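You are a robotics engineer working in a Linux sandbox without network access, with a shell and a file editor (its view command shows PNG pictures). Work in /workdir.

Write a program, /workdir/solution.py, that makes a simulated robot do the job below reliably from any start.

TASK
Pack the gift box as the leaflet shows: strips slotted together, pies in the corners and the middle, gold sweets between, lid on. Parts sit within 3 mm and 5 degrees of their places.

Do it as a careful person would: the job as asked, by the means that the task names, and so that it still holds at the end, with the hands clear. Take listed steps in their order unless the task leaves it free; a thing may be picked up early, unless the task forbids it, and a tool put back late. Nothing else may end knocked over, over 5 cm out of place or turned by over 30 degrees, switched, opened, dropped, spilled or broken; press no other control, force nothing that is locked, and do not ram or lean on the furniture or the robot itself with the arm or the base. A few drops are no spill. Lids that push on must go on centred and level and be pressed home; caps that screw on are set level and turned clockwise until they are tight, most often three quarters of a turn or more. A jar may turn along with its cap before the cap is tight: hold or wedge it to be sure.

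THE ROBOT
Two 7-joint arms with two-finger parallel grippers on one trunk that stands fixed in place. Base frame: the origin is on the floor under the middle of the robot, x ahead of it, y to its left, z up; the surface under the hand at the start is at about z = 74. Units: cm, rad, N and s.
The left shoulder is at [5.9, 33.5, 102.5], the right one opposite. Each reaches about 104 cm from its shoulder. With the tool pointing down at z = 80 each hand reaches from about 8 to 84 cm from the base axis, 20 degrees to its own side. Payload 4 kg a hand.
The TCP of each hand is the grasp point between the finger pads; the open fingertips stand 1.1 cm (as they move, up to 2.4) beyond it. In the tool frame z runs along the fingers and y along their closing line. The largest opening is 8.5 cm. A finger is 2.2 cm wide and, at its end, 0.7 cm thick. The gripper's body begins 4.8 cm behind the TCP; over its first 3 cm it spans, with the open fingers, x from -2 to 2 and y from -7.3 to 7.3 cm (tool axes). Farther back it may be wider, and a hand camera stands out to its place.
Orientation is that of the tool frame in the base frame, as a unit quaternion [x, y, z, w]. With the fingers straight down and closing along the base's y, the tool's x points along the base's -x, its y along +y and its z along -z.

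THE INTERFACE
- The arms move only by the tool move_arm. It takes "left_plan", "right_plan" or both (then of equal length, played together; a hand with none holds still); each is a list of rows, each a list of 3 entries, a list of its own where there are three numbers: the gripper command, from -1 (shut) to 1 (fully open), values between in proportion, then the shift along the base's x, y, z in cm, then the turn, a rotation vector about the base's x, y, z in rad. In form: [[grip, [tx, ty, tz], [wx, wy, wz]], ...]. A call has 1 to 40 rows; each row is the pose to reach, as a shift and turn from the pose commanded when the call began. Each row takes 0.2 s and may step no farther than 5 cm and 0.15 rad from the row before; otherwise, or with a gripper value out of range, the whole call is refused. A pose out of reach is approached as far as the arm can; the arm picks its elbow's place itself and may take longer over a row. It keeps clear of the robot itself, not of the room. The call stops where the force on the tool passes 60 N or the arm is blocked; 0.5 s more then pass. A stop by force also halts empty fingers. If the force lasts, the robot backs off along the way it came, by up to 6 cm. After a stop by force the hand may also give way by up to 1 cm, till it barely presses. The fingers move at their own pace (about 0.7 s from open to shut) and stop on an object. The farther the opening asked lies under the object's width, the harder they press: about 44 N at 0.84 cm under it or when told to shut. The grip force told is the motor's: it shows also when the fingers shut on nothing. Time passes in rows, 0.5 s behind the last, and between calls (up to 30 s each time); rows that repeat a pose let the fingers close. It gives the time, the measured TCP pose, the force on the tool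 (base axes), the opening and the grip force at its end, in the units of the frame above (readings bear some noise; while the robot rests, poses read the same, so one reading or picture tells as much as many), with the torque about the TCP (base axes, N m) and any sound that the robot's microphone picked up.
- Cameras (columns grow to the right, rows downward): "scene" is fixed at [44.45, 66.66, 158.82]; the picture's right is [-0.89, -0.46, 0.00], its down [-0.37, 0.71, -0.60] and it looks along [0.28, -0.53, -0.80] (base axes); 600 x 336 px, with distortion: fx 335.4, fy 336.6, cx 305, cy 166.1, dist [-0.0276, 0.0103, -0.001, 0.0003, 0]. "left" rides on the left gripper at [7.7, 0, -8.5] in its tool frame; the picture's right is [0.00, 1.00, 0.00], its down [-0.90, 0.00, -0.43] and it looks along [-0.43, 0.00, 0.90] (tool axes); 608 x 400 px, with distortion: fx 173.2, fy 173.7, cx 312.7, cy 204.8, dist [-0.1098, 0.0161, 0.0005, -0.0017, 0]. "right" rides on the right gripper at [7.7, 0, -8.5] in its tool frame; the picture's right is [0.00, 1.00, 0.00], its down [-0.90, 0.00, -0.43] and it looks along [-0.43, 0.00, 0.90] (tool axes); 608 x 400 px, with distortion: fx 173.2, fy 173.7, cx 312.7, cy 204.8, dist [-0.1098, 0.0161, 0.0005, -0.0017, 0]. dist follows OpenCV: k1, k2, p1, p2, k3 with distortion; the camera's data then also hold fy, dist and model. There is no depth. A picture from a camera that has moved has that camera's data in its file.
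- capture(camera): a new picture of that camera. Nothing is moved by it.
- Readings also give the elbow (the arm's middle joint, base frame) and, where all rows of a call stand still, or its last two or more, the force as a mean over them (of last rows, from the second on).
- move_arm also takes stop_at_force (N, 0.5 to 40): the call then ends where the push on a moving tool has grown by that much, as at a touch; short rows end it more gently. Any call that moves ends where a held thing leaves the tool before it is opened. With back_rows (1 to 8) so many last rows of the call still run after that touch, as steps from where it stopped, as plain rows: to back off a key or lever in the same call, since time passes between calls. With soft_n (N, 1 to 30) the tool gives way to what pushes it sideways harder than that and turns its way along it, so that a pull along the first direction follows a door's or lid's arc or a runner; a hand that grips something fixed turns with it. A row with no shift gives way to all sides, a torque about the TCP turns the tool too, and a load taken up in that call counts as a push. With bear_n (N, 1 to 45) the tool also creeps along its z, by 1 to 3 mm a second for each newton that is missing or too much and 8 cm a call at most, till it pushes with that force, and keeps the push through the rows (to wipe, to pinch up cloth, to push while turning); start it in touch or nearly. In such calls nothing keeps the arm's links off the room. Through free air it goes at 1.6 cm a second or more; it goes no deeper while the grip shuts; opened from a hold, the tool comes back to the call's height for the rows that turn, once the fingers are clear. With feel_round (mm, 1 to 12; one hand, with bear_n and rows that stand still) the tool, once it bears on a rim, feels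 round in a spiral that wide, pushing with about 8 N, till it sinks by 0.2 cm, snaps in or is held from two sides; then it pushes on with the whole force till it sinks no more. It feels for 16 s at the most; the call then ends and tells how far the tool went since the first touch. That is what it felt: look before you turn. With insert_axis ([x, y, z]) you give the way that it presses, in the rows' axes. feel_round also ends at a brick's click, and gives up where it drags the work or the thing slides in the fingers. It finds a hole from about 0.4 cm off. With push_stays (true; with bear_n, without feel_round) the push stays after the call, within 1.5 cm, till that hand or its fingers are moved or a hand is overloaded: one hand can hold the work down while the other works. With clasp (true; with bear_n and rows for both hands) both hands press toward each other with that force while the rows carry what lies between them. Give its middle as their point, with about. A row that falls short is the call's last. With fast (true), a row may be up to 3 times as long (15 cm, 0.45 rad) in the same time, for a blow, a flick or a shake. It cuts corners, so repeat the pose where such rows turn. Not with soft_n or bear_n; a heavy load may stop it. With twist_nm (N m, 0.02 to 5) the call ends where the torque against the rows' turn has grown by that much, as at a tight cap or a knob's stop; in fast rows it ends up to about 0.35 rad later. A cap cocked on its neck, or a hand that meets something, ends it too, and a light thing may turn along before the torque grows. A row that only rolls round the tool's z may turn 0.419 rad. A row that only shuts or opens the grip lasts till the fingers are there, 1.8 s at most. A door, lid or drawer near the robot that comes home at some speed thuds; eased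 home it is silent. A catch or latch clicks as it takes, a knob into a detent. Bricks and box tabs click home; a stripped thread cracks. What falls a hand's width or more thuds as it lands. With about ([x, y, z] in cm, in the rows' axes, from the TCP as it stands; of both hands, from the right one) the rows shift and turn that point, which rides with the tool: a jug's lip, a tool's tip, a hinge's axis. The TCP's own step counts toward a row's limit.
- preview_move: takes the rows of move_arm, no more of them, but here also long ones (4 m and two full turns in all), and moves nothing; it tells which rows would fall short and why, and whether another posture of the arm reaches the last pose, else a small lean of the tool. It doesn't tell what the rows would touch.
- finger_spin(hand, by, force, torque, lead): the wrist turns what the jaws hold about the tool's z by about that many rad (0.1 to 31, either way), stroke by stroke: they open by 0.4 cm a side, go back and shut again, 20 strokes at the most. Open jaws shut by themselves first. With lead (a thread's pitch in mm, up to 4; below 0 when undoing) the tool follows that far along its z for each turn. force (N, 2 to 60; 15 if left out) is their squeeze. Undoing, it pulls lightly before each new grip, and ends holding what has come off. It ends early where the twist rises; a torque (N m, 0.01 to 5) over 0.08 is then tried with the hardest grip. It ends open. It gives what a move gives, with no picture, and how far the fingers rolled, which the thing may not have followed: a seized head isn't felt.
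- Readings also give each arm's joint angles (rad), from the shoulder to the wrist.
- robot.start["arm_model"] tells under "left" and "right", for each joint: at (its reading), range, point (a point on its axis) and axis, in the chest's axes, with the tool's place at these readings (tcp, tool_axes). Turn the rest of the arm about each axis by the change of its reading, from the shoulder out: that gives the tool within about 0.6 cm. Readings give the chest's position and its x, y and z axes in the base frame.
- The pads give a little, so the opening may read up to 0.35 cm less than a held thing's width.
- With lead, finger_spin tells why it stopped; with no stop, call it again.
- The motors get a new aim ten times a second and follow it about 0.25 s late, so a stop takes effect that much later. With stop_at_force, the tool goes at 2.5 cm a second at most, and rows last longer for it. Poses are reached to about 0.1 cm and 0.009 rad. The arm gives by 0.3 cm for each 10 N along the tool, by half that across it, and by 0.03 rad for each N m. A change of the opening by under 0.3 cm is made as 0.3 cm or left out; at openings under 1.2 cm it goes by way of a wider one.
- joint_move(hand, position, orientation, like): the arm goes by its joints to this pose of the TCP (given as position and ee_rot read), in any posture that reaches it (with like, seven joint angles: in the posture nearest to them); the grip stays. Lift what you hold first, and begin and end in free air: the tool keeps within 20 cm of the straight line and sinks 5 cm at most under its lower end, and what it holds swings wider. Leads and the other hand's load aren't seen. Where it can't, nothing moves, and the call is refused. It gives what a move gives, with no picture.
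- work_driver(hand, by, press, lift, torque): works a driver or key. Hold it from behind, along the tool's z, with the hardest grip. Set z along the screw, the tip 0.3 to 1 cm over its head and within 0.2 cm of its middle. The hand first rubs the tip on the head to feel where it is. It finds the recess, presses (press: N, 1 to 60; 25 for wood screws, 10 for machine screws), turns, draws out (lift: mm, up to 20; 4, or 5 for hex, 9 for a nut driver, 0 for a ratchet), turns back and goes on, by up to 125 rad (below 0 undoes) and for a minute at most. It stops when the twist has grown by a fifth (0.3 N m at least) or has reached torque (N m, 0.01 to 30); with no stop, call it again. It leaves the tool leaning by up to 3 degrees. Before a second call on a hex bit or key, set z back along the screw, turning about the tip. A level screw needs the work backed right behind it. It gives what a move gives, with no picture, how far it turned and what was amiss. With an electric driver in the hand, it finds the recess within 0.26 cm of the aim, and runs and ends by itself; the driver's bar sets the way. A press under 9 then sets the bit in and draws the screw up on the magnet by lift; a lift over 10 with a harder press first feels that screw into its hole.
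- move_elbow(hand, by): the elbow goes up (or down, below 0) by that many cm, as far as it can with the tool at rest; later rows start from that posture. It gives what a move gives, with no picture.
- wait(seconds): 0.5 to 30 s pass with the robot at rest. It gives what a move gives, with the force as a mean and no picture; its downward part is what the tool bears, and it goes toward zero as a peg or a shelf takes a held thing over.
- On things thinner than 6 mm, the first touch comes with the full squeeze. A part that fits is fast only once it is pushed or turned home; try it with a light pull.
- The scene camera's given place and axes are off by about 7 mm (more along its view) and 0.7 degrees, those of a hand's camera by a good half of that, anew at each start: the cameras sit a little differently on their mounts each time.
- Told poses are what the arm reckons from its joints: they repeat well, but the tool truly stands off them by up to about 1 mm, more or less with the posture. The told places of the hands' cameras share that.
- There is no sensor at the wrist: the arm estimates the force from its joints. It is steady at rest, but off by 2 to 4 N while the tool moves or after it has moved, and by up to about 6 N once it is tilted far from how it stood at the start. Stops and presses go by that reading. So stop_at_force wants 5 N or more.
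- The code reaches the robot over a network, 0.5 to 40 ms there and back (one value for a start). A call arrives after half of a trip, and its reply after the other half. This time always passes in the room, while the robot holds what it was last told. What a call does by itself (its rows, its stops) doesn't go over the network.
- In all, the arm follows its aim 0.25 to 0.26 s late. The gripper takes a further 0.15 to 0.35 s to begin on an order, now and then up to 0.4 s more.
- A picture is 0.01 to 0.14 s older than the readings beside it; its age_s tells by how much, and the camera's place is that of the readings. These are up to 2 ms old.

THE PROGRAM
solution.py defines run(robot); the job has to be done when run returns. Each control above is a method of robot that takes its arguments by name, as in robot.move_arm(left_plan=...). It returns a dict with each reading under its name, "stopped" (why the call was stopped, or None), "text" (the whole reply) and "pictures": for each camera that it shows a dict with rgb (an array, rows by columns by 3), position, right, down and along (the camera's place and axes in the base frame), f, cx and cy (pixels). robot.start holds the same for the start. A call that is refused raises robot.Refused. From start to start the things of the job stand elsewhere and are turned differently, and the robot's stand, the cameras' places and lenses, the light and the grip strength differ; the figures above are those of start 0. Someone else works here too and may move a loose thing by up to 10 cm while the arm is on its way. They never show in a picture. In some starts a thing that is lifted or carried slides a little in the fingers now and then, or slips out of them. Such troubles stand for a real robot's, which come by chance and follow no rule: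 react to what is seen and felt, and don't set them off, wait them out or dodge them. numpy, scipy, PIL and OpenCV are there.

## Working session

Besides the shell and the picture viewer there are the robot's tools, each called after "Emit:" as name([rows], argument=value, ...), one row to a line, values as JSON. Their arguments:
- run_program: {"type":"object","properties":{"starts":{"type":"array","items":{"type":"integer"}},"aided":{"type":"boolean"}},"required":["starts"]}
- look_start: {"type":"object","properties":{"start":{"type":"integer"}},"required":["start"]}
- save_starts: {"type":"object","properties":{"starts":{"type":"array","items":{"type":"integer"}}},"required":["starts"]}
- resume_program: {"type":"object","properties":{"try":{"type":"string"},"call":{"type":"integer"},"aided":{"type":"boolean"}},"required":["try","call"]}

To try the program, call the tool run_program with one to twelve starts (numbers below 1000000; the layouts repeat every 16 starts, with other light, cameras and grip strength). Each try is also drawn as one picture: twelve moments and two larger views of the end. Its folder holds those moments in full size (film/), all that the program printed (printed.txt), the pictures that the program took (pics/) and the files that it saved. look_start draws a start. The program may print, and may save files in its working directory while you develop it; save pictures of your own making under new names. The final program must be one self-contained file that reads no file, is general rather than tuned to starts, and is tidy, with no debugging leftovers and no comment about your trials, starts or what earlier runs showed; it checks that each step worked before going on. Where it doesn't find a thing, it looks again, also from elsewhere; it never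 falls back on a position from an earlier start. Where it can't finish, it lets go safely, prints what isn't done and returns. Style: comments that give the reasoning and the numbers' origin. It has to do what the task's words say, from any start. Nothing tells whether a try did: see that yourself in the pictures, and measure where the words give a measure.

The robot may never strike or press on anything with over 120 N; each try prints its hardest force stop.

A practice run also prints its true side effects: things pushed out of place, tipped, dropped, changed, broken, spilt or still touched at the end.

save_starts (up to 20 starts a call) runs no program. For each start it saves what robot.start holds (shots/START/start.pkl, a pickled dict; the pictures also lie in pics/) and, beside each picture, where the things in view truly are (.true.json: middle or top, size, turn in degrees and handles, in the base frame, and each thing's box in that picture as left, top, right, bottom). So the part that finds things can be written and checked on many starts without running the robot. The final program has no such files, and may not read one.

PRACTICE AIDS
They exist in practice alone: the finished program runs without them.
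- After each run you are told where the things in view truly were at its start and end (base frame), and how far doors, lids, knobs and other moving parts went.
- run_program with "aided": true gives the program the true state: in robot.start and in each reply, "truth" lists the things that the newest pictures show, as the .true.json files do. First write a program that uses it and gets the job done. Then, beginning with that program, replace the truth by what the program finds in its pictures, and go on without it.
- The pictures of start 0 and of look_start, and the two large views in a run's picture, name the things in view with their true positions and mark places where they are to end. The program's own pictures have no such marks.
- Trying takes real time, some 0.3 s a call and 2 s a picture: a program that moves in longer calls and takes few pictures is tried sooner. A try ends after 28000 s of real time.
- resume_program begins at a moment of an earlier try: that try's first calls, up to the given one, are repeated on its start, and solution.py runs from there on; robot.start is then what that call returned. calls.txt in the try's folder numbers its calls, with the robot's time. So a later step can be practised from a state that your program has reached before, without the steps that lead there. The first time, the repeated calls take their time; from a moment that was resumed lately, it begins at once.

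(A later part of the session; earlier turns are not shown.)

```bash
cd /workdir && cat src/p3* src/p4*
```

```text
# ---- Finding: search top-down maps of the pictures ---------------------------------
class Map:
    """A picture redrawn as seen from straight above, true for things at height z."""

    def __init__(self, picture, centre, half, z, cell=0.25, yaw=0.0, blocks=()):
        self.frame, self.cell, self.half = flat(centre[0], centre[1], z, yaw), cell, half
        axis = np.arange(-half, half + 1e-6, cell)
        local = np.stack(np.meshgrid(axis, axis, [0.0], indexing="ij"), -1).reshape(-1, 3)
        points, shape = apply(self.frame, local), (len(axis), len(axis))
        self.points = points.reshape(*shape, 3)
        self.valid = picture.sees(points, blocks).reshape(shape)
        self.rgb = np.maximum(picture.sample(picture.project(points).reshape(*shape, 2)), 0)
        # Logarithms, so that exposure drops out of contrasts and of colours.
        r, g, b = np.log(self.rgb + 6).transpose(2, 0, 1)
        self.bright, self.red, self.yellow = g, r - 2 * g + b, g - b

    def over_usual(self, channel):
        """A channel less its median, which takes out the camera's colour cast."""
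        return (channel - np.median(channel[self.valid])) * self.valid if self.valid.any() else channel * 0

    def search(self, feature, pattern, size, yaws, count, apart):
        """Poses at which pattern(u, v), a set of weights, correlates best with the feature."""
        axis = np.arange(-int(size / self.cell), int(size / self.cell) + 1) * self.cell
        x, y = np.meshgrid(axis, axis, indexing="ij")
        best, best_yaw = np.full(feature.shape, -np.inf), np.zeros(feature.shape)
        for yaw in yaws:
            k = pattern(np.abs(x * np.cos(yaw) + y * np.sin(yaw)), np.abs(y * np.cos(yaw) - x * np.sin(yaw)))
            score = cv2.filter2D(feature.astype(np.float32), -1, (k / k[k > 0].sum()).astype(np.float32),
                                 borderType=cv2.BORDER_CONSTANT)
            best_yaw[score > best] = yaw
            best = np.maximum(best, score)
        found = []
        for _ in range(count):
            at = np.unravel_index(best.argmax(), best.shape)
            if best[at] < 0.15:
                break
            found.append(flat(*self.points[at], best_yaw[at]))
            best[np.linalg.norm(self.points - self.points[at], axis=2) < apart] = -np.inf
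        return found


def balanced(inside, outside):
    return inside / inside.sum() - outside / outside.sum()


def find_box(picture, centre, half, table):
    """Fits of the box, best first. Its rim is a thin bright line round a square."""
    m = Map(picture, centre, half, table + BOX_RIM, 0.3)
    ridge = cv2.morphologyEx(m.bright, cv2.MORPH_TOPHAT, np.ones((7, 7), np.uint8))
    guesses = m.search(np.clip(ridge / 0.2, 0, 1) * m.valid,
                       lambda u, v: balanced(abs(np.maximum(u, v) - 8.65) < 0.45, abs(np.maximum(u, v) - 10.2) < 0.6),
                       15.5, np.arange(0, 90, 3) * DEG, 5, 3)
    fits = [Fit(box_outline, g, [picture], [1, 1, 1, 0, 0, 1], 0.8) for g in guesses]
    return sorted(fits, key=lambda f: -f.count)


def find_lid(picture, centre, half, z):
    """Fits of the lid, best first. Its ribbon is a red cross between plain quarters."""
    m = Map(picture, centre, half, z, 0.3)
    guesses = m.search(np.clip(m.over_usual(m.red) / 0.4, 0, 1),
                       lambda u, v: balanced((np.minimum(u, v) < 0.9) & (np.maximum(u, v) < 9),
                                             (np.minimum(u, v) > 1.5) & (np.maximum(u, v) < 9)),
                       13, np.arange(0, 90, 4) * DEG, 4, 6)
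    fits = [Fit(lid_outline, g, [picture], [1, 1, 1, 0, 0, 1], 1.0) for g in guesses]
    return sorted(fits, key=lambda f: -f.count)


def find_slate(picture, centre, half, z):
    """Fits of the slate board, best first: a square without the table's yellow."""
    m = Map(picture, centre, half, z, 0.4)
    guesses = m.search(np.clip(-m.over_usual(m.yellow) / 0.2, 0, 1) * (m.over_usual(m.bright) < 0),
                       lambda u, v: balanced(abs(np.maximum(u, v) - 10.3) < 1, abs(np.maximum(u, v) - 12.8) < 1),
                       20, np.arange(0, 90, 3) * DEG, 2, 6)
    fits = [Fit(slate_outline, g, [picture], [1, 1, 0.3, 0, 0, 1], 1.0) for g in guesses]
    return sorted(fits, key=lambda f: -f.count)


def find_strips(picture, centre, half, z):
    """Fits of the upright strips whose middles are at height z: long thin red bars."""
    m = Map(picture, centre, half, z + 0.6, 0.25)
    guesses = m.search(np.clip(m.over_usual(m.red) / 0.25, 0, 1),
                       lambda u, v: balanced((u < 8.5) & (v < 0.4),
                                             (u < 8.5) & (abs(v - 1.8) < 0.4) | (abs(u - 10.3) < 1.2) & (v < 0.7)),
                       12, np.arange(0, 180, 2.5) * DEG, 14, 2.5)
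    fits = [Fit(strip_outline, nudge(g, -0.6 * np.eye(6)[2]), [picture], reach=0.8) for g in guesses]
    found = []
    for fit in sorted(fits, key=lambda f: -f.count):
        offsets = [np.abs(apply(inverse(f.T), fit.T[:3, 3])) for f in found]
        if fit.count > 40 and fit.share > 0.6 and all(u > 15 or v > 1.5 for u, v, _ in offsets):
            found.append(fit)
    return found


def notch_depth(picture, T):
    """How much darker a strip's top edge is where slots would be: about 0 with the slots down."""
    depths = []
    for side in (1, -1):
        u = np.arange(1.2, 4.4, 0.1)
        points = apply(T, np.c_[side * u, 0 * u, 0 * u + STRIP[2] / 2])
        if picture.sees(points).all():
            red = picture.sample(picture.project(points)[None])[0, :, 0]
            depths.append(1 - red[8:-8].min() / min(red[:8].mean(), red[-8:].mean()))
    return np.mean(depths) if depths else 0.0


def find_fallen_strip(pictures, centre, half, table, guesses, red_things, blocks):
    """The fit of a strip that lies in any pose, its z towards the slots, or None. A red bar in a
    picture spans a plane with the eye, and two such planes meet in the strip's axis."""
    bars = []
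    for p in pictures:
        m = Map(p, centre, half, table + 2.2, 0.3, blocks=red_things)
        bars += [(p.eye, T[:3, 3] - p.eye, unit(np.cross(T[:3, 3] - p.eye, T[:3, 0]))) for T in m.search(
            np.clip(m.over_usual(m.red) / 0.3, 0, 1),
            lambda u, v: balanced((u < 8.5) * np.maximum(1.3 - v, 0), (u < 11) & (v < 2.7) & ((u > 9) | (v > 1.9))),
            12, np.arange(0, 180, 2) * DEG, 2, 2.5)]
    for (eye, ray, normal), (other_eye, _, other) in itertools.combinations(bars, 2):
        if np.linalg.norm(np.cross(normal, other)) > 0.25:
            middle, axis = eye + ray * ((other_eye - eye) @ other) / (ray @ other), unit(np.cross(normal, other))
            if -1.5 < middle[2] - table < 7 and abs(axis[2]) < 0.7:
                level = flat(*middle, heading(axis)) @ pose(np.zeros(3), turn(-Y * np.arcsin(axis[2])))
                guesses = guesses + [level @ pose(np.zeros(3), turn(X * k * np.pi / 4)) for k in range(4)]
    fits = sorted((Fit(strip_outline, T, pictures, (2, 1, 1, 4, 1, 1), 1.0, blocks) for T in guesses), key=lambda f: -f.count)
    fits = [f for f in fits if all(np.linalg.norm((f.T - T)[:3, 3]) > 0.7 for T, _ in red_things)]
    fits = [Fit(strip_outline, f.T, pictures, (2, 1, 1, 4, 1, 1), 1.0, blocks) for f in fits[:4]]
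    fit = trusted(sorted(fits, key=lambda f: -f.count), 110, 0.55)
    if fit and slot_contrast(pictures, fit.T, 1) < slot_contrast(pictures, fit.T, -1):
        fit.T = fit.T @ pose(np.zeros(3), turn(X * np.pi))
    return fit


def slot_contrast(pictures, T, side):
    """How much a strip's face changes colour where its slots would be if they were on that side."""
    total = 0.0
    for p, x in itertools.product(pictures, (GROOVE, -GROOVE)):
        points = apply(T, [[x + d, 0, side * 0.6] for d in np.arange(-0.8, 0.81, 0.1)])
        if p.sees(points).all():
            colours = np.log(np.maximum(p.sample(p.project(points)[None])[0], 0) + 10)
            facing = abs(unit(p.eye - points[8]) @ T[:3, 1])
            total += facing * np.minimum(*(np.linalg.norm(colours - colours[k], axis=1) for k in (0, -1))).max()
    return total


def treat_kind(picture, foot, table_yellow):
    """What stands at that point, by its colour, or None. In logarithms, crust is some 0.4
    yellower than the table and foil more than 0.8."""
    m = Map(picture, foot, 1.0, foot[2] + 1.9, 0.2)
    if m.valid.mean() < 0.4:
        return None
    excess = np.percentile(m.yellow[m.valid], 60) - table_yellow
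    return "sweet" if excess > 0.72 else "pie" if excess > 0.15 else None


def find_treats(picture, centre, half, z, table_yellow):
    """(kind, fit) of the pies and sweets that stand at height z: yellow discs."""
    m = Map(picture, centre, half, z + 1.6, 0.2)
    guesses = m.search(np.clip((m.yellow - table_yellow - 0.1) / 0.15, 0, 1) * m.valid,
                       lambda u, v: balanced(np.hypot(u, v) < 1.6, abs(np.hypot(u, v) - 2.9) < 0.4),
                       3.4, [0], 14, 3)
    found = []
    for guess in guesses:
        foot = flat(*guess[:2, 3], z)
        kind = treat_kind(picture, foot[:3, 3], table_yellow)
        fit = kind and trusted([Fit(TREAT_OUTLINE[kind], foot, [picture], SLIDING, 0.7)], 25, 0.6)
        if fit:
            found.append((kind, fit))
    return found


class Ground:
    """The room round the job on a 0.5 cm grid: top is the table, tall is leaflet or wall."""

    def __init__(self, pictures, table, pale_things):
        maps = [Map(p, (65, 0), 65, table, 0.5) for p in pictures]
        self.points = maps[0].points[..., :2]
        known = np.any([self.covered(T, BOX_HALF + 2) for T in pale_things], 0)
        bare, white, self.yellow = [], [], []
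        for m in maps:
            # The table is what most of the room in front of the robot shows.
            front = m.valid & ~known & (np.abs(self.points - [55, 10]) < [22, 35]).all(2)
            bright, red, yellow = (cv2.blur(c, (3, 3)) - np.median(c[front]) for c in (m.bright, m.red, m.yellow))
            self.yellow.append(np.median(m.yellow[front]))
            pale = self.tidy(m.valid & ~known & (yellow < -0.07) & (bright > 0), cv2.MORPH_OPEN, 2)
            white.append(self.tidy(pale | ~m.valid, cv2.MORPH_CLOSE, 29))  # closed over the leaflet's print
            plain = m.valid & (np.abs(red) < 0.1) & (np.abs(yellow) < 0.11) & (bright > -0.6)
            bare.append(self.tidy(plain, cv2.MORPH_OPEN, 9) & ~white[-1])
        # Glare and parallax move with the camera, so one view of bare table is proof enough.
        bare = np.any(bare, 0)
        self.tall = self.largest(self.tidy((np.sum(white, 0) > 1) & ~bare & ~known
                                           & (self.points[..., 0] > 45), cv2.MORPH_OPEN, 5))
        hull = cv2.convexHull(cv2.findNonZero(self.largest(bare | known).astype(np.uint8)))
        self.top = (cv2.fillConvexPoly(np.zeros(bare.shape, np.uint8), hull, 1) > 0) & ~self.tall
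        self.right_edge = self.points[self.top & (np.abs(self.points[..., 0] - 48) < 1)][:, 1].min()

    @staticmethod
    def tidy(mask, how, size):
        return cv2.morphologyEx(mask.astype(np.uint8), how, np.ones((size, size), np.uint8)) > 0

    @staticmethod
    def largest(mask):
        labels = cv2.connectedComponents(mask.astype(np.uint8))[1]
        return mask & (labels == np.bincount(labels[mask], minlength=1).argmax())

    def covered(self, T, half):
        """The cells under a rectangle with that pose and those half sizes."""
        return (np.abs((self.points - T[:2, 3]) @ T[:2, :2]) < half).all(2)

    def headroom(self, point):
        """Distance from a point to the foot of the nearest tall thing."""
        return np.linalg.norm(self.points[self.tall] - point[:2], axis=1).min(initial=99)


# ---- Moving ------------------------------------------------------------------------
DOWN = np.diag([-1.0, 1.0, -1.0])  # fingers down, closing along y, camera towards the robot
WRIST = 30.95                      # from the TCP back to the wrist's centre
REACH = (36.0, 71.0)               # shoulder to wrist with a well bent elbow; straight it is 73.5


class Trouble(Exception):
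    """A step went wrong in a way that looking again and retrying may mend."""


def tool_pose(point, yaw, pitch=0.0, roll=0.0):
    """A positive pitch points the fingers away from the camera's side."""
    return pose(point, turn(Z * yaw) @ turn(-Y * pitch) @ turn(X * roll) @ DOWN)


def raised(T, height):
    return pose(T[:3, 3] + Z * height, T[:3, :3])


def at_height(T, z):
    return raised(T, z - T[2, 3])


def blend(A, B, share):
    """The pose that share of the way from A to B."""
    spin = Rotation.from_matrix(B[:3, :3] @ A[:3, :3].T).as_rotvec()
    return pose(A[:3, 3] + share * (B[:3, 3] - A[:3, 3]), turn(share * spin) @ A[:3, :3])


def gap(A, B):
    """Level distance between two poses."""
    return np.linalg.norm(A[:2, 3] - B[:2, 3])


class Hand:
    def __init__(self, job, name, side):
        self.job, self.name, self.side = job, name, side
        self.shoulder = np.array([5.9, 33.5 * side, 102.5])
        self.mount = np.zeros(6)
        self.asked = 8.5
        self.aim = self.tool  # the commanded pose, from which rows count
        self.source = None    # while it has a load: its own pose as it took it, ...
        self.held = None      # ... the load's pose in the tool frame ...
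        self.outline = None   # ... and its outline
        self.way = self.free_way()

    def free_way(self):
        """The last joint ends about where the camera points at the shoulder. Its sign near
        there tells which way round the free full turn lies."""
        return self.side * np.sign(self.read("joint angles")[6])

    def read(self, what):
        return self.job.reading[f"{self.name}_{what}"]

    @property
    def tool(self):
        return pose(self.read("position"), Rotation.from_quat(self.read("ee_rot")).as_matrix())

    @property
    def opening(self):
        return self.read("grip_width")

    @property
    def holding(self):
        return self.source is not None

    def take(self, outline, T):
        self.source, self.held, self.outline = self.aim, inverse(self.tool) @ T, outline

    def still_holds(self):
        """Idle fingers read up to 0.2 N; shut on nothing they read more, but no opening. A pie
        gives so much that they may read next to nothing on it, and then the camera decides."""
        if not self.holding:
            return False
        if self.opening > 0.12:
            for _ in range(3):
                if self.read("grasp_force") > 0.35:
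                    return True
                self.wait()
            fit = Fit(self.outline, self.tool @ self.held, [self.job.look(self)], (0.3, 0.1, 0.2, 0, 0, 0), 0.5)
            if trusted([fit], 15, 0.45):
                return True
        self.source, self.job.lost_at = None, self.tool @ self.held
        return False

    def check_load(self):
        if self.holding and not self.still_holds():
            raise Trouble("it has slipped out of the fingers")

    def wait(self, seconds=0.5):
        self.job.reading = self.job.robot.wait(seconds=seconds)

    def azimuth(self, point):
        return heading(point[:2] - self.shoulder[:2])

    def stretch(self, T):
        return np.linalg.norm(T[:3, 3] - WRIST * T[:3, 2] - self.shoulder)

    def split(self, T):
        """Yaw, counted within the wrist's free turn; that count from the turn's start; the lean."""
        axis = np.cross(-Z, T[:3, 2])
        lean = unit(axis) * np.arctan2(np.linalg.norm(axis), -T[2, 2])
        yaw = heading(-(turn(-lean) @ T[:3, 0]))
        azimuth = self.azimuth(T[:3, 3] - WRIST * T[:3, 2])
        twist = (self.way * (yaw - azimuth) + 40 * DEG) % (2 * np.pi) - 40 * DEG
        return azimuth + self.way * twist, twist, turn(-Z * yaw) @ lean

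    def twisted(self, point, twist, pitch=0.0):
        """The pose at point whose camera is turned by twist away from the shoulder."""
        return tool_pose(point, self.azimuth(point) + self.way * twist, pitch)

    def awkwardness(self, T, twist=70 * DEG):
        """A cost: over 1 where the pose nears the end of the reach or the turn, or a tall thing."""
        own, stretch = self.split(T)[1], self.stretch(T)
        cost = 0.1 * abs(own - twist) + 5 * max(0, 10 * DEG - own, own - 290 * DEG)
        cost += 0.5 * max(0, stretch - REACH[1], REACH[0] - stretch)
        for part, radius in (([8, 0, -10], 4.5), ([0, 4, -7], 4.5), ([0, -4, -7], 4.5)):
            cost += 0.5 * max(0, radius - self.job.ground.headroom(apply(T, part)))
        return cost

    def drawn_in(self, T, limit=REACH[1] + 1):
        """The pose itself, or moved towards the shoulder until it is in reach."""
        wrist = T[:3, 3] - WRIST * T[:3, 2] - self.shoulder
        excess = np.linalg.norm(wrist[:2]) - np.sqrt(max(limit ** 2 - wrist[2] ** 2, 0))
        return pose(T[:3, 3] - max(excess, 0) * along(heading(wrist)), T[:3, :3])

    def send(self, steps, **options):
        """Play (shift, turn) steps; returns why the call stopped, or None."""
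        grip = float(np.clip(2 * self.asked / 8.5 - 1, -1, 1))
        rows = [[grip, [float(v) for v in shift], [float(v) for v in spin]] for shift, spin in steps]
        self.job.reading = self.job.robot.move_arm(**{self.name + "_plan": rows}, **options)
        stopped, (shift, spin), start = self.job.reading["stopped"], steps[-1], self.aim
        self.aim = pose(start[:3, 3] + shift, turn(spin) @ start[:3, :3])
        if stopped and "line" in stopped and shift.any():
            self.aim = blend(start, self.aim, (self.tool[:3, 3] - start[:3, 3]) @ shift / (shift @ shift))
        elif stopped:
            self.aim = self.tool
        if stopped:
            self.check_load()
        return stopped

    def grip(self, opening):
        self.asked = opening
        self.send([(np.zeros(3), np.zeros(3))])

    def release(self, opening):
        self.source = None
        self.grip(opening)

    def move(self, goal, pace=4.0):
        """Straight to a pose through free air, pace in cm a row, easing in and out."""
        part, stops = 0, 0
        while part < 1:
            start = self.aim
            (yaw0, _, lean0), (yaw1, _, lean1) = self.split(start), self.split(goal)
            shift, angle = goal[:3, 3] - start[:3, 3], abs(yaw1 - yaw0) + np.linalg.norm(lean1 - lean0)
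            rows = max(np.linalg.norm(shift) / pace, angle / 0.135, 1e-3)
            part = min(1, 20 / rows)  # 20 rows stay under half a turn, where rotation vectors wrap
            speeds = np.r_[0.6, np.ones(int(np.ceil(rows * part)) - 1), 0.4] if rows > 0.3 else np.ones(1)
            steps = []
            for s in np.cumsum(speeds) / speeds.sum() * part:
                R = turn(Z * (yaw0 + s * (yaw1 - yaw0))) @ turn(lean0 + s * (lean1 - lean0)) @ DOWN
                steps.append((s * shift, Rotation.from_matrix(R @ start[:3, :3].T).as_rotvec()))
            stopped = self.send(steps)
            if stopped:  # with no force on the tool and the load still there, it is safe to go on
                part, stops = 0, stops + 1
                if stops > 3 or "force" in stopped or np.linalg.norm(self.read("wrist_force")) > 10:
                    raise Trouble(f"the {self.name} arm was stopped: {stopped}")
                continue
            # Friction in the joints leaves half a millimetre at random; only what lasts is made up for.
            shift, angle = self.miss(self.aim)
            self.aim = blend(self.aim, self.tool, 0.25 if shift < 0.25 and angle < 0.02 else 1)
            if shift > 1.5 or angle > 0.08:
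                raise Trouble(f"the {self.name} arm fell short")

    def miss(self, goal):
        tool = self.tool
        return (np.linalg.norm(goal[:3, 3] - tool[:3, 3]),
                Rotation.from_matrix(goal[:3, :3] @ tool[:3, :3].T).magnitude())

    def settle(self, goal, pace=4.0):
        """Move to within a millimetre or so."""
        for _ in range(3):
            self.move(goal, pace)
            shift, angle = self.miss(goal)
            if shift < 0.13 and angle < 0.012:
                break

    def travel(self, goal, height, pace=4.0):
        """Up to that height, across, and down to the goal."""
        if self.tool[2, 3] < height - 0.5:
            self.move(self.drawn_in(at_height(self.aim, height), 73), min(pace, 2.5))
        if goal[2, 3] < height - 0.5:
            self.move(self.drawn_in(at_height(goal, height)), pace)
        self.move(goal, pace)

    def feel(self, shift, force=6.0, step=0.25):
        """A slow straight move that ends at a touch; tells whether there was one."""
        n = int(np.clip(np.ceil(np.linalg.norm(shift) / step), 1, 40))
        return bool(self.send([(shift * (k + 1) / n, np.zeros(3)) for k in range(n)], stop_at_force=force))

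    def lower(self, z, force=6.0, step=0.25):
        """Feel straight down to that height; returns how far above it the hand was stopped. The
        force reading also jumps by itself, so a stop counts only if a second try gets no further."""
        short = np.inf
        for _ in range(6):
            if not self.feel(Z * (z - self.aim[2, 3]), force, step):
                return 0.0
            before, short = short, max(self.tool[2, 3] - z, 0)
            if short < 0.2 or before - short < 0.12:
                break
        return short
```

```bash
cd /workdir && cat src/p5* 
```

```text
# ---- The job -----------------------------------------------------------------------
CARRY = 9.5                       # TCP over the table at which anything held passes over the box
HANDS_APART = 5.5
OVER = BOX_RIM - BOX_FLOOR + 1.0  # a part this far over its seat clears the rim, even if it slides a little


def squared(T, yaw, period=np.pi / 2):
    """The same place, named by the one of its equal turns that is nearest to yaw."""
    own = heading(T[:3, 0])
    return T @ flat(0, 0, 0, yaw + wrap(own - yaw, period) - own)


class Cell:
    """One of the nine compartments, at (i, j) from the middle one."""

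    def __init__(self, i, j):
        self.middle = np.array([i, j, 0]) * 2 * GROOVE + Z * (BOX_FLOOR - BOX_RIM)
        self.kind = "sweet" if (i + j) % 2 else "pie"
        self.corner = bool(i and j)
        # The fingers close across the line to the box's middle, which keeps them off the walls;
        # in the middle cell along a diagonal, where there is most room.
        self.yaw = np.arctan2(j, i) if i or j else np.pi / 4
        self.filled = self.centred = False


class Job:
    def __init__(self, robot):
        self.robot, self.reading = robot, robot.start
        self.left, self.right = self.hands = Hand(self, "left", 1), Hand(self, "right", -1)
        self.table = 74.0  # as told; the touch on the box's floor refines it
        self.box = self.lid = self.slate = self.rack = self.ground = None
        self.strips, self.treats = [], []  # poses of those still to be packed
        self.seated = []                   # strips in the box, in its frame
        self.lost_at = None                # where a part went missing, until that is seen to
        self.cells = [Cell(i, j) for i, j in ((1, 1), (1, -1), (-1, 1), (-1, -1), (0, 0),
                                              (1, 0), (0, 1), (0, -1), (-1, 0))]

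    # -- Looking

    def look(self, hand=None):
        """A picture from that hand's camera, or from the scene camera."""
        name = hand.name if hand else "scene"
        data = self.robot.capture(camera=name)["pictures"][name]
        blocks = [b for h in self.hands for b in hand_blocks(h.tool, h.opening * (h.opening > 1), h is hand)]
        picture = Picture(data, hand.mount if hand else np.zeros(6), blocks)
        picture.camera = name
        return picture

    def other(self, hand):
        return self.right if hand is self.left else self.left

    def park(self, hand):
        """Out of the other hand's way and off the wall; the camera stands out by 11 cm."""
        y = max(hand.side * max(25, hand.side * self.box[1, 3] + 32), self.ground.right_edge + 16)
        goal = hand.twisted(np.array([40, y, self.table + 24]), 25 * DEG)
        if gap(hand.tool, goal) > 3:
            hand.travel(goal, self.table + 14)

    def tuck_elbow(self):
        """The table has a wall on its right, and the arms do not keep clear of the room by
        themselves. With the third joint positive the right elbow leans inwards, and stays so."""
        hand = self.right
        if hand.read("joint angles")[2] < 0:
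            self.look_out(self.left)
            point = np.array([48, -20, self.table + 29])
            goal = tool_pose(point, hand.azimuth(point) + 20 * DEG)
            self.reading = self.robot.joint_move(hand=hand.name, position=point.tolist(),
                                                 orientation=Rotation.from_matrix(goal[:3, :3]).as_quat().tolist(),
                                                 like=[0.9, 0.4, 1.0, 1.6, -0.4, 1.2, -2.4])
            hand.aim, hand.way = hand.tool, hand.free_way()

    def look_out(self, hand, x=48, y=20, pitch=22 * DEG):
        """A picture of the whole table from high up."""
        hand.asked = hand.asked if hand.holding else 8.5
        hand.travel(hand.twisted(np.array([x, y * hand.side, self.table + 29]), 5 * DEG, pitch), self.table + 14)
        return self.look(hand)

    def look_at(self, hand, point, height=14, twist=30 * DEG):
        """A picture from over the point; where that is out of reach, the hand leans towards it."""
        hand.asked = hand.asked if hand.holding else 8.5
        upright = hand.twisted(np.array([*point[:2], self.table + height]), twist) @ pose(-4 * X)
        outward = along(hand.azimuth(point))
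        for lean in np.arange(0, 50, 5) * DEG:
            goal = pose(upright[:3, 3] - np.tan(lean) * (height - 2) * outward,
                        turn(np.cross(outward, Z) * lean) @ upright[:3, :3])
            if hand.stretch(goal) < REACH[1]:
                break
        hand.travel(hand.drawn_in(goal), self.table + CARRY + 2)
        return self.look(hand)

    def seek(self, what, hand, near, find, picture=None):
        """What find(picture, half) makes of the first view that shows the thing: the picture at
        hand, then from over where it was, then the whole table through each camera."""
        views = [(lambda: picture, 25)] if picture else []
        views += [(lambda: self.look_at(hand, near), 25), (lambda: self.look_at(hand, near, 24, 80 * DEG), 35),
                  (lambda: self.look_out(hand), 55), (self.look, 55)]
        for view, half in views:
            found = find(view(), half)
            if found:
                return found
        raise Trouble(f"{what} is not to be seen")

    def box_blocks(self):
        """Walls and seated strips, to tell what they hide."""
        walls = [block([BOX_HALF - BOX_WALL, -BOX_HALF, -BOX_RIM], [BOX_HALF, BOX_HALF, 0],
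                       self.box @ flat(0, 0, 0, k * np.pi / 2)) for k in range(4)]
        return walls + [(self.box @ T, STRIP / 2) for T in self.seated]

    def all_blocks(self):
        """Everything that a finger could meet, but for pies and sweets."""
        rack = at_height(self.rack, self.table)
        return self.box_blocks() + [(T, STRIP / 2) for T in self.strips] + [
            block([0, -99, 0], [199, 99, self.table]),
            block([-BOX_HALF, -BOX_HALF, -BOX_RIM], [BOX_HALF, BOX_HALF, BOX_FLOOR - BOX_RIM], self.box),
            block([-BOX_HALF, -BOX_HALF, -LID_TOP], [BOX_HALF, BOX_HALF, 0], self.lid),
            block([-KNOB_RADIUS, -KNOB_RADIUS, 0], [KNOB_RADIUS, KNOB_RADIUS, KNOB_HEIGHT], self.lid),
            block([-SLATE_HALF, -SLATE_HALF, -SLATE_TOP], [SLATE_HALF, SLATE_HALF, 0], self.slate),
            block([-5.5, -6.6, 0], [5.5, 6.6, RACK_SEAT], rack),
            block([-5.5, -6.6, 0], [-4.5, 6.6, RACK_COMB], rack), block([4.5, -6.6, 0], [5.5, 6.6, RACK_COMB], rack)]

    def see_box(self, hand, picture, blocks=()):
        """Measure the box anew; tells whether it stood where it was thought to."""
        # Until the camera is calibrated, its own error shows as height and lean of the box.
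        # A narrow search comes first, as a wide one may take the foot of a wall for its rim.
        freedom, reaches = (UPRIGHT, (0.35, 0.8)) if hand.mount.any() else ((1, 1, 1, 0.2, 0.2, 1), (1.3,))
        fit = max((Fit(box_outline, self.box, [picture], freedom, reach, blocks) for reach in reaches), key=lambda f: f.share)
        if trusted([fit], 70):
            self.box = flat(*fit.T[:2, 3], self.table + BOX_RIM, heading(fit.T[:3, 0]))
            return True
        near = self.box[:3, 3]
        fit = self.seek("the box", hand, near, lambda p, half: trusted(find_box(p, near, half, self.table)), picture)
        self.box = at_height(squared(fit.T, heading(self.box[:3, 0])), self.table + BOX_RIM)
        return False

    def loose_strips(self, picture, near, half):
        found = find_strips(picture, near, half, self.table + RACK_SEAT + STRIP[2] / 2)
        return [f for f in found if gap(f.T, self.lid) > 11 and gap(f.T, self.box) > 9
                and self.ground.headroom(f.T[:3, 3]) > 2]

    def loose_treats(self, picture, near, half):
        """(kind, pose) of pies and sweets outside the box, each at the height of what it stands on."""
        found = []
        for kind, fit in find_treats(picture, near, half, self.table + SLATE_TOP, self.yellow[picture.camera]):
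            if np.abs(apply(inverse(self.slate), fit.T[:3, 3])[:2]).max() > SLATE_HALF + 0.5:
                fit = Fit(TREAT_OUTLINE[kind], at_height(fit.T, self.table), [picture], SLIDING, 1.0)
            outside = np.abs(apply(inverse(self.box), fit.T[:3, 3])[:2]).max() > BOX_HALF
            if outside and self.ground.headroom(fit.T[:3, 3]) > 1:
                found.append((kind, fit.T))
        return found

    def survey(self):
        """Find everything roughly, and map the table."""
        middle = np.array([68.0, 5.0, 0])
        for shift, pitch in ((0, 22), (8, 12), (-5, 35)):
            pictures = [self.look_out(h, 48 + shift, 22, pitch * DEG) for h in self.hands] + [self.look()]

            def best(find, z):
                return trusted(sorted((f for p in pictures[:2] for f in find(p, middle, 50, z)), key=lambda f: -f.count)
                               + find(pictures[2], middle, 50, z))

            fits = (best(find_box, self.table), best(find_lid, self.table + LID_TOP),
                    best(find_slate, self.table + SLATE_TOP))
            if all(fits):
                break
        else:
            raise Trouble("box, lid and slate are not all to be seen")
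        self.box, self.lid, self.slate = (at_height(squared(f.T, 0), self.table + z)
                                          for f, z in zip(fits, (BOX_RIM, LID_TOP, SLATE_TOP)))
        self.ground = Ground(pictures, self.table, [self.box, self.lid])
        self.yellow = dict(zip(("left", "right", "scene"), self.ground.yellow))
        self.treats = self.loose_treats(pictures[1], self.slate[:3, 3], 25)
        near = self.lid[:3, 3] - 20 * X
        fits = self.seek("the strips", self.left, near, lambda p, half: self.loose_strips(p, near, half + 5), pictures[0])
        self.note_strips([f.T for f in fits])

    def note_strips(self, strips):
        """The rack is hard to see, but while it is full it lies under the strips' common middle."""
        self.strips = strips
        if self.rack is None or len(strips) == 4:
            self.rack = pose(np.mean([T[:3, 3] for T in strips], 0), strips[0][:3, :3])

    # -- Bringing the box within reach

    def taken(self, box=True, lid=True):
        """The cells of the map where nothing can be put."""
        things = [(self.slate, SLATE_HALF), (self.rack, (9, 7.5))] + [(T, 2.5) for _, T in self.treats]
        things += [(self.box, BOX_HALF)] * box + [(self.lid, BOX_HALF)] * lid
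        return np.any([~self.ground.top] + [self.ground.covered(T, half) for T, half in things], 0)

    def box_strain(self, point):
        """By how many cm a box there would miss the zone where both hands can work upright in it.
        The right one goes to cells 8 cm from its middle; a camera stands out 11 cm further."""
        left, right = (np.linalg.norm(point[:2] - h.shoulder[:2]) for h in self.hands)
        return (max(0, right - 62.5) + max(0, left - 66) + max(0, 40 - min(left, right))
                + max(0, 18 - self.ground.headroom(point)))

    def box_shift(self):
        """The shortest free straight pull that brings the box best into that zone."""
        inner = self.ground.points[self.taken(box=False) & ~self.ground.covered(self.box, BOX_HALF + 0.7)]
        local = (inner - self.box[:2, 3]) @ self.box[:2, :2]
        local = local[np.abs(local).max(1) < 42]
        options = [(self.box_strain(self.box[:3, 3]), np.zeros(3))]
        for angle in np.arange(0, 360, 5) * DEG:
            for length in np.arange(1, 30):
                shift = length * along(angle)
                room = np.abs(local - shift[:2] @ self.box[:2, :2]).max(1).min(initial=99) - BOX_HALF
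                if room < 0.6:
                    break
                point = self.box[:3, 3] + shift
                # The zone is tried 1 cm further out too, so that the box ends well inside it.
                strain = self.box_strain(point) + 0.3 * self.box_strain(point + X)
                options.append((strain + 0.02 * length + 0.2 * max(0, 2 - room), shift))
        return min(options, key=lambda o: o[0])[1]

    def wall_grips(self, hand):
        """Tool poses that pinch a wall between its grooves, 1.1 cm deep."""
        for k, offset, flip, pitch in itertools.product(range(4), (0, 5.6, -5.6), (1, -1), (0, 15, -15, 30, -30)):
            side = self.box @ flat(0, 0, 0, k * np.pi / 2)
            T = side @ tool_pose([BOX_HALF - BOX_WALL / 2, offset, 1.3], flip * np.pi / 2, pitch * DEG)
            yield hand.awkwardness(raised(T, 4)) + 0.05 * abs(offset) + 0.02 * abs(pitch), T

    def fetch_box(self):
        """Pull the box over the table, by a wall, until both hands can work in it."""
        for _ in range(4):
            shift = self.box_shift() if self.box_strain(self.box[:3, 3]) > 0.5 else np.zeros(3)
            if np.linalg.norm(shift) < 1.5:
                return
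            _, grip, hand = min(((cost + hand.awkwardness(pose(shift) @ T) + 0.01 * hand.stretch(T), T, hand)
                                 for hand in self.hands if not hand.holding for cost, T in self.wall_grips(hand)),
                                key=lambda o: o[0])
            self.park(self.other(hand))
            on_box = inverse(self.box) @ grip
            hand.asked = 3.4
            hand.travel(hand.drawn_in(raised(grip, 5)), self.table + CARRY)
            if not self.see_box(hand, self.look(hand)):
                continue
            hand.move(raised(self.box @ on_box, 2))
            if hand.lower((self.box @ on_box)[2, 3], step=0.4) > 0.3:
                hand.move(raised(hand.aim, 4))
                continue
            hand.grip(0)
            if abs(hand.opening - BOX_WALL) < 0.3:
                hand.feel(shift, force=15, step=0.8)
                self.box = at_height(flat(*(hand.tool @ inverse(on_box))[:3, 3], heading(self.box[:3, 0])), self.box[2, 3])
            hand.grip(2.5)
            hand.move(hand.drawn_in(raised(hand.aim, 6)))
            self.see_box(hand, self.look(hand))

    # -- Calibration

    def touch_floor(self):
        """The height of the table, from touching the box's floor with shut fingers."""
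        hand = self.right
        self.park(self.left)
        for _ in range(3):
            hand.asked = 0
            hand.travel(hand.twisted(self.box[:3, 3] + 7 * Z, 25 * DEG), self.table + CARRY)
            if self.see_box(hand, self.look(hand)):
                floor = self.table + BOX_FLOOR + tip_length(0)
                hand.lower(floor + 1.2, step=0.5)
                touched = hand.lower(floor - 1.5, force=5, step=0.15)
                error = hand.tool[2, 3] - floor
                # Newtons per cm of asked squeeze: the full force comes at 0.84 cm, and
                # empty jaws show three quarters of it.
                self.firmness = hand.read("grasp_force") / 0.75 / 0.84
                hand.move(raised(hand.aim, 7))
                if touched and abs(error) < 1.5:
                    self.table += error
                    self.box, self.lid, self.slate = (raised(T, error) for T in (self.box, self.lid, self.slate))
                    return
        raise Trouble("the floor of the box could not be touched")

    def calibrate(self, hand):
        """Find the camera's true place on the hand: only with that do views of the box from
        different sides, heights and leans agree on where it stands."""
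        self.park(self.other(hand))
        hand.asked = 8.5
        views = ((20, 15, 0, 3), (65, 11, 15, 0), (110, 17, -15, 3), (155, 12, 0, 0), (200, 14, 15, -2))
        pictures = []
        for twist, height, pitch, ahead in views + views[-2::-1] + views[1:]:
            goal = hand.twisted(np.array([*self.box[:2, 3], self.table + height]), twist * DEG, pitch * DEG)
            goal = hand.drawn_in(goal @ pose(-ahead * X))
            if hand.awkwardness(goal, twist * DEG) > 1.5:
                continue
            hand.travel(goal, self.table + CARRY)
            picture = self.look(hand)
            fit = Fit(box_outline, self.box, [picture], (1, 1, 1, 0.2, 0.2, 1), 1.5)
            if not trusted([fit]):
                self.see_box(hand, picture)
                pictures = []  # the box was moved
                continue
            pictures.append(picture)
            if len(pictures) >= len(views):
                for reach in (1.5, 0.5):
                    fit = Fit(box_outline, self.box if reach > 1 else fit.T, pictures, reach=reach, mount=hand.mount)
                if fit.share > 0.85:
                    self.box = fit.T
                    return
                hand.mount[:] = 0
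                pictures.pop(0)
        raise Trouble(f"the views of the {hand.name} camera do not agree")
```

```bash
cd /workdir && cat src/p6* src/p7*
```

```text
    # -- Carrying

    def best_turn(self, hand, place, held, turns):
        """Of a symmetric thing's equal turns at place, the one that suits the arm best."""
        options = [place @ flat(0, 0, 0, k * 2 * np.pi / turns) for k in range(turns)]
        return min(options, key=lambda T: hand.awkwardness(T @ inverse(held)))

    def bring_over(self, hand, place, low, high):
        """Carry the load, which spans low to high, over its place in the box, following the box
        if that has been moved. Returns the picture in which the box was measured."""
        for _ in range(4):
            goal = raised(self.box @ place @ inverse(hand.held), OVER)
            hand.travel(goal, goal[2, 3], 3)
            picture = self.look(hand)
            hand.check_load()
            if self.see_box(hand, picture, [block(low, high, hand.tool @ hand.held)]):
                return picture
            if self.box_strain(self.box[:3, 3]) > 2:
                self.fetch_box()
                self.park(self.other(hand))
        raise Trouble("the box does not stay in one place")

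    # -- Strips

    def choose_strip(self, slots_up):
        """Look down on the rack and take the nearest strip whose slots point that way."""
        hand, near = self.left, self.rack[:3, 3]
        hand.asked = 8.5
        view = self.best_turn(hand, self.rack, inverse(tool_pose([1.5, 0, 11], 0)), 2) @ tool_pose([1.5, 0, 11], 0)
        hand.travel(hand.drawn_in(view), self.table + CARRY)

        def find(picture, half):
            fits = [(notch_depth(picture, f.T), f.T) for f in self.loose_strips(picture, near, half - 5)]
            wanted = [T for depth, T in fits if (depth > 0.22) == slots_up]
            if wanted:
                self.note_strips([T for _, T in fits])
            return wanted

        wanted = self.seek("a strip with its slots " + ("up" if slots_up else "down"), hand, near, find, self.look(hand))
        return min(wanted, key=lambda T: gap(T, pose(hand.shoulder)))

    def pick_strip(self, slots_up):
        hand = self.left
        strip = self.choose_strip(slots_up)
        for roll in np.array([0, 2, -2, 4, -4, 6, -6]) * DEG:  # a strip at the end of the reach may lean a little
            grip = tool_pose([0, 0, 2.3], 0, 0, roll)  # the tips reach down 1.2 cm, clear of the rack
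            strip = self.best_turn(hand, strip, inverse(grip), 2)
            if hand.stretch(raised(strip @ grip, 2.5)) < REACH[1] + 1:
                break
        hand.asked = 2.2
        hand.travel(raised(strip @ grip, 2.5), self.table + 6.5)
        picture = self.look(hand)
        fit = Fit(strip_outline, strip, [picture], reach=0.6)
        if not trusted([fit], 45, 0.5):  # its edges are faint over the dark rack
            raise Trouble("the strip is no longer where it was")
        hand.settle(raised(fit.T @ grip, 2))
        if hand.lower((fit.T @ grip)[2, 3], step=0.4) > 0.3:
            raise Trouble("the fingers met something over the strip")
        self.hold_strip(hand, fit.T)
        self.strips = [T for T in self.strips if gap(T, fit.T) > 1.5]
        hand.move(raised(hand.aim, 1.5), 1)

    def hold_strip(self, hand, strip):
        """Shut on a strip's faces. The pads square it up and centre it; only its slope stays."""
        hand.grip(0)
        if not 0.12 < hand.opening < 0.5:
            raise Trouble("the fingers missed the strip")
        T = inverse(hand.tool) @ strip
        x, y = unit(T[:3, 0] * [1, 0, 1]), Y * np.sign(T[1, 1])
        hand.take(strip_outline, hand.tool @ pose(T[:3, 3] * [1, 0, 1], np.c_[x, y, np.cross(x, y)]))
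        self.taken_from = strip

    def place_strip(self, hand, groove):
        """Lower the strip into its grooves; returns how far above its seat the hand was stopped."""
        groove = inverse(self.box) @ self.best_turn(hand, self.box @ groove, hand.held, 2)
        for _ in range(4):
            picture = self.bring_over(hand, groove, -STRIP / 2 - 0.15, STRIP / 2 + 0.15)
            fit = Fit(strip_outline, hand.tool @ hand.held, [picture], (1, 0.2, 0, 0, 0, 0.2), 0.8)
            if trusted([fit], 20, 0.5):
                hand.held = inverse(hand.tool) @ fit.T
            seat = self.box @ groove @ inverse(hand.held)
            if hand.miss(raised(seat, OVER))[0] > 0.3:
                continue  # measure again from right above
            hand.settle(raised(seat, OVER))
            short = hand.lower(seat[2, 3] - 0.1)
            if short < 0.9:  # a strip that misses the slots of the others stops 1.1 cm high
                hand.release(1.6)
                self.lost_at = self.box @ groove
                hand.move(raised(hand.aim, 6), 2)
                return short
            hand.move(raised(seat, OVER), 1)
        raise Trouble("the strip does not go into its grooves")

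    def press_strip(self, hand, groove):
        """Shut fingers across a strip's top edge push it home, and their height tells that it is."""
        across = tool_pose(Z * (STRIP[2] / 2 + tip_length(0)), np.pi / 2)
        top = self.best_turn(hand, self.box @ groove, inverse(across), 2) @ across
        hand.asked = 0
        hand.travel(raised(top, 2.5), self.table + CARRY)
        error = hand.lower(top[2, 3] - 0.6) - 0.6
        hand.move(raised(hand.aim, 6), 2)
        if abs(error) > 0.25:
            raise Trouble("the strip does not sit in its grooves")

    def seek_fallen_strip(self, groove):
        """Pose of the strip that went missing, with its z towards the edge that belongs on top."""
        hand = self.left
        standing = [(T, STRIP / 2) for T in self.strips]
        red = [(T, STRIP / 2 + 0.2) for T in self.strips + [self.box @ T for T in self.seated]]
        red += [(self.lid, np.array(half)) for half in ([BOX_HALF, 1.4, 0.1], [1.4, BOX_HALF, 0.1], [2, 2, KNOB_HEIGHT])]
        twist = np.clip(hand.split(hand.tool)[1], 20 * DEG, 270 * DEG)
        for height, half in ((13, 18), (22, 32)):
            views = [self.look_at(hand, apply(self.lost_at, [x, 0, 0]) + y * unit(np.cross(Z, self.lost_at[:3, 0])), height, twist)
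                     for x, y in np.array([[-1, 4], [3, 0], [-1, -4]]) * height / 7]
            self.see_box(hand, views[1]) if gap(self.lost_at, self.box) < 8 else None
            fit = find_fallen_strip(views, self.lost_at[:3, 3], half, self.table, [self.box @ groove, self.taken_from],
                                    red, self.box_blocks() + standing)
            if fit:
                self.lost_at = fit.T @ pose(np.zeros(3), turn(X * np.pi * (len(self.seated) >= 2)))
                return self.lost_at
        raise Trouble("the fallen strip is not to be seen")

    def fallen_grips(self, hand, strip):
        """(cost, tool pose, width) of ways to take a strip as it lies: by its faces from its top edge,
        ready to be set in, or else near an end, where it leaves room for the other hand."""
        blocks, axis = self.all_blocks(), strip[:3, 0]
        for flip, roll in itertools.product((1, -1), np.arange(-40, 41, 10) * DEG):
            R = tool_pose(np.zeros(3), heading(flip * axis), np.arcsin(flip * axis[2]), roll)[:3, :3]
            _, half_width, half_depth = np.abs(R.T @ strip[:3, :3]) @ STRIP / 2
            slant = np.arccos(min(1, np.abs(R[:, 1] @ strip[:3, 1:3]).max()))
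            by_edges = half_width > half_depth
            ready = not by_edges and R[:, 2] @ strip[:3, 2] < 0
            opening = 2 * half_width + 0.9
            skin = hand_skin(opening)
            for x in (0, 5.6, -5.6) if ready else (7.2, -7.2, 6, -6, 4.8, -4.8, 1, -1):
                T = pose(apply(strip, x * X), R) @ pose(Z * (by_edges * (half_depth + 0.3) - tip_length(opening)))
                short = max(0, sunk(apply(T, skin), blocks, 0.15))  # 0.3 cm on bare table
                yield (hand.awkwardness(raised(T, 3)) + abs(roll) + 6 * slant ** 2 + 0.1 * abs(abs(x) - 7 * (not ready))
                       + short + 6 * max(0, short - 0.4), T, opening)

    def pick_fallen_strip(self, strip):
        hand = self.left
        _, grip, hand.asked = min(self.fallen_grips(hand, strip), key=lambda o: o[0])
        hand.travel(grip @ pose(-3 * Z), self.table + CARRY)
        hand.settle(grip @ pose(-2 * Z))
        if hand.feel(2 * grip[:3, 2], 5) and hand.feel(grip[:3, 3] - hand.aim[:3, 3], 5):
            hand.move(hand.tool @ pose(-0.1 * Z))  # off what the strip lies on
        if abs(grip[:3, 1] @ strip[:3, 1]) > 0.7:
            self.hold_strip(hand, strip)
        else:
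            hand.grip(STRIP[2] - 0.25)  # gently, as card buckles when squeezed edge to edge
            hand.wait()
            hand.take(strip_outline, strip)
            hand.held[1, 3] = 0
        self.lost_at = None
        hand.move(raised(hand.aim, 6), 1.5)
        hand.check_load()

    def hand_over(self, giver):
        """Pass the strip on, so that it is held by its faces from its top edge. The two hands meet
        in front of the chest, each leaning in from its own side by half the angle between them."""
        taker, given = self.other(giver), inverse(giver.held)
        lean = pose(np.zeros(3), turn(X * np.arctan2(-given[1, 2], -given[2, 2]) / 2))
        x = -5.6 * np.sign(given[0, 3]) * (abs(given[0, 3]) < HANDS_APART)
        options = []
        for yaw, flip in itertools.product(np.arange(0, 360, 15) * DEG, (0, np.pi)):
            strip, grip = flat(50, 5, self.table + 20, yaw) @ lean, tool_pose([x, 0, 2.3], flip)
            options.append((sum(h.awkwardness(T) + 3 * h.side * T[1, 2] for h, T in ((giver, strip @ given), (taker, strip @ grip))),
                            strip, grip))
        _, strip, grip = min(options, key=lambda o: o[0])
        self.park(taker)
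        giver.travel(strip @ given, self.table + 16)
        taker.asked = 2.4
        taker.move(raised(strip @ grip @ pose(-7 * Z), 6))
        views = [self.look(giver), self.look(taker)]
        taker.move(strip @ grip @ pose(-4 * Z))
        views.append(self.look(taker))
        fits = [Fit(strip_outline, giver.tool @ giver.held @ pose(np.zeros(3), turn(X * roll)), views, (2, 1, 1, 4, 1, 1), 1.0)
                for roll in (0, 0.4, -0.4)]
        fit = trusted(sorted(fits, key=lambda f: -f.count), 80, 0.55)
        giver.check_load()
        if not fit:
            raise Trouble("the strip is not in the fingers as it was")
        taker.settle(fit.T @ grip @ pose(-2 * Z))
        taker.settle(fit.T @ grip, 0.5)
        try:
            self.hold_strip(taker, fit.T)
        except Trouble:
            taker.grip(2.4)
            taker.move(taker.aim @ pose(-6 * Z))
            raise
        taker.source = giver.source
        giver.release(giver.opening + 1)
        giver.move(giver.aim @ pose(-6 * Z), 2)
        fit = trusted([Fit(strip_outline, taker.tool @ taker.held, [self.look(h) for h in self.hands], (1, 0.1, 1, 0, 1, 0.1), 0.6)], 50)
        if fit:
            taker.held = inverse(taker.tool) @ fit.T
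        self.park(giver)

    def pack_strip(self, groove):
        if not (self.left.holding or self.right.holding):
            self.park(self.right)
            if self.lost_at is None:
                self.pick_strip(len(self.seated) < 2)
            else:
                strip = self.seek_fallen_strip(groove)
                ends = apply(inverse(self.box @ groove) @ strip, [[-8, 0, 1], [8, 0, 1]])
                if (np.abs(ends[:, 1:] - [0, 1.3]) > [0.4, 0.9]).any():
                    self.pick_fallen_strip(strip)
        for hand in self.hands:
            if hand.holding and hand.held[2, 2] > -0.7:
                self.hand_over(hand)
        hand = self.right if self.right.holding else self.left
        # Stopped high, the strip has either slid in the fingers or not gone home.
        if not hand.holding or self.place_strip(hand, groove) > 0.3:
            self.press_strip(hand, groove)
        self.lost_at = None
        self.seated.append(groove)

    # -- Pies and sweets

    def pick_treat(self, kind, offset, yaw):
        """Take a treat of that kind, offset along the tool's x and at about that yaw. The one
        nearest to the box goes first, so that none is carried over the others."""
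        hand = self.right
        tips, width, _ = TREAT_GRIP[kind]
        near = min((T for k, T in self.treats if k == kind), key=lambda T: gap(T, self.box), default=self.slate)

        def find(picture, half):
            found = self.loose_treats(picture, near[:3, 3], half - 5)
            if any(k == kind for k, _ in found):
                self.treats = found
                return [T for k, T in found if k == kind]

        treat = min(self.seek("a " + kind, hand, near[:3, 3], find), key=lambda T: gap(T, near))
        others = [T[:3, 3] for _, T in self.treats if T is not treat]
        wanted = hand.way * (yaw - hand.azimuth(treat[:3, 3]))

        def cost(T):
            fingers = apply(T, [[x, y, 0] for x in (-0.7, 0.7) for y in (-3.1, 3.1)])
            room = min((np.linalg.norm((fingers - p)[:, :2], axis=1).min() for p in others), default=9)
            return hand.awkwardness(raised(T, 3.5), wanted) + 3 * max(0, 3.0 - room) + 2 * abs(T[2, 0])

        options = []
        for twist, pitch in itertools.product(np.arange(10, 290, 10) * DEG, np.arange(-27, 28, 3) * DEG):
            T = hand.twisted(treat[:3, 3] + max(tips, 0.15 + 1.1 * abs(np.sin(pitch))) * Z, twist, pitch)
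            options.append(T @ pose([-offset, 0, -tip_length(width)]))
        grip = min(options, key=cost)
        treat = flat(*treat[:3, 3], hand.split(grip)[0])
        grip = inverse(treat) @ grip
        hand.asked = 4.9
        hand.travel(raised(treat @ grip, 3), self.table + 8)
        fit = Fit(TREAT_OUTLINE[kind], treat, [self.look(hand)], SLIDING, 0.7)
        if not trusted([fit], 20):
            raise Trouble(f"the {kind} is no longer where it was")
        hand.settle(raised(fit.T @ grip, 2.6))
        if hand.lower((fit.T @ grip)[2, 3], force=5, step=0.4) > 0.3:
            raise Trouble(f"the fingers met something beside the {kind}")
        self.treats = [(k, T) for k, T in self.treats if gap(T, treat) > 2]
        self.pinch(kind)
        hand.take(TREAT_OUTLINE[kind], fit.T)
        hand.held[1, 3] = 0  # the pads have centred it

    def pinch(self, kind):
        """Close on a treat with about the 7 N from which soft food keeps a dent. A pie is first
        just touched; it then gives way and feels far less, and a newton holds it."""
        hand = self.right
        _, width, free = TREAT_GRIP[kind]
        for more in (0, 0.05, 0.1):
            for under in ((0.05, 0.25) if kind == "pie" else (max(7 / self.firmness, 0.17),)):
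                hand.grip(width - under - more)
            forces = []
            for _ in range(3):  # the fingers may still be on their way at first
                hand.wait()
                forces.append(hand.read("grasp_force"))
            if np.mean(forces) > 0.3:
                return
            hand.release(free + 0.25)
        raise Trouble(f"the fingers missed the {kind}")

    def place_treat(self, cell, place):
        hand = self.right
        release = TREAT_GRIP[cell.kind][2]
        self.bring_over(hand, place, [-2, -2, 0], [2, 2, 2.7])
        seat = self.box @ place @ inverse(hand.held)
        # The fingers stop short of walls and strips, and the treat falls the rest: 2 cm at most.
        goal = raised(seat, max(0.05, 0.1 + sunk(apply(seat, hand_skin(release)), self.box_blocks(), 0.1)))
        hand.settle(raised(seat, OVER))
        if hand.lower(goal[2, 3] + 0.5, force=5, step=0.4) > 0.2:
            raise Trouble(f"the {cell.kind} met something over its cell")
        hand.move(goal)
        hand.release(release)
        cell.filled = True
        hand.move(raised(hand.aim, 4), 1.5)

    def treat_in(self, cell, picture):
        """The fit of the treat that stands in a cell, if it is of the right kind."""
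        fit = Fit(TREAT_OUTLINE[cell.kind], self.box @ pose(cell.middle), [picture], SLIDING, 0.9, self.box_blocks())
        if treat_kind(picture, fit.T[:3, 3], self.yellow[picture.camera]) == cell.kind:
            return trusted([fit], 15, 0.5)

    def centre_treat(self, cell):
        """Look from straight above, and slide the treat to its cell's middle with a fingertip on its top."""
        hand = self.right
        for _ in range(5):
            point = apply(self.box, cell.middle)
            view = tool_pose([*point[:2], self.table + 9], hand.split(hand.tool)[0]) @ pose(-5 * X)
            hand.asked = 8.5
            hand.travel(hand.drawn_in(view), self.table + 8)
            picture = self.look(hand)
            if not self.see_box(hand, picture):
                continue
            fit = self.treat_in(cell, picture)
            if not fit:
                self.lost_at = pose(point)
                raise Trouble(f"the {cell.kind} does not stand in its cell")
            shift = apply(self.box, cell.middle) - fit.T[:3, 3]
            if np.linalg.norm(shift) < 0.18:  # 3 mm are allowed, and the fit is good to half a millimetre
                cell.centred = True
                return
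            # Pressing 0.15 cm deep takes under 4 N; the first 0.15 cm of the slide only bend the arm.
            touch = tool_pose(Z * (TREAT_HEIGHT[cell.kind] + tip_length(0) - 0.15), 0)
            touch = self.best_turn(hand, fit.T, inverse(touch), 4) @ touch
            hand.asked = 0
            hand.move(raised(touch, 2.5))
            hand.settle(raised(touch, 0.8))
            hand.move(touch, 0.3)
            hand.move(pose(shift + 0.15 * unit(shift)) @ touch, 0.1)
            hand.move(raised(hand.aim, 2.5), 1)
        raise Trouble(f"the {cell.kind} does not come to the middle of its cell")

    def take_stock(self):
        """Look into the box and note which cells hold their treats."""
        picture = self.look_at(self.right, self.box[:3, 3], 11, 70 * DEG)
        if not self.see_box(self.right, picture):
            raise Trouble("the box has been moved")
        for cell in self.cells:
            fit = self.treat_in(cell, picture)
            cell.filled = bool(fit)
            cell.centred = cell.centred and cell.filled and np.hypot(*fit.step[:2]) < 0.3

    def fill(self, cell):
        hand = self.right
        self.park(self.left)
        if self.lost_at is not None:
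            self.take_stock()
            self.lost_at = None
        if not cell.filled:
            # In a corner the hand stands 0.6 cm nearer the box's middle than the pie, to clear the walls.
            base, turns = flat(*cell.middle, cell.yaw), 2 if cell.middle[:2].any() else 4
            tools = [self.box @ base @ pose(-0.6 * X * cell.corner) @ tool_pose(4 * Z, k * 2 * np.pi / turns)
                     for k in range(turns)]
            k = min(range(turns), key=lambda k: hand.awkwardness(tools[k]))
            if not hand.holding:
                self.pick_treat(cell.kind, -0.6 * cell.corner * (1, -1)[k % 2], hand.split(tools[k])[0])
            self.place_treat(cell, base @ flat(0, 0, 0, k * 2 * np.pi / turns))
        self.centre_treat(cell)

    def pack_treats(self):
        for _ in range(3):
            for cell in self.cells:
                if not cell.centred:
                    self.attempt("a " + cell.kind, lambda: self.fill(cell), 8)
            self.attempt("the last look into the box", self.take_stock)
            if all(cell.centred for cell in self.cells):
                return
        raise Trouble("the treats do not stay in their places")
```

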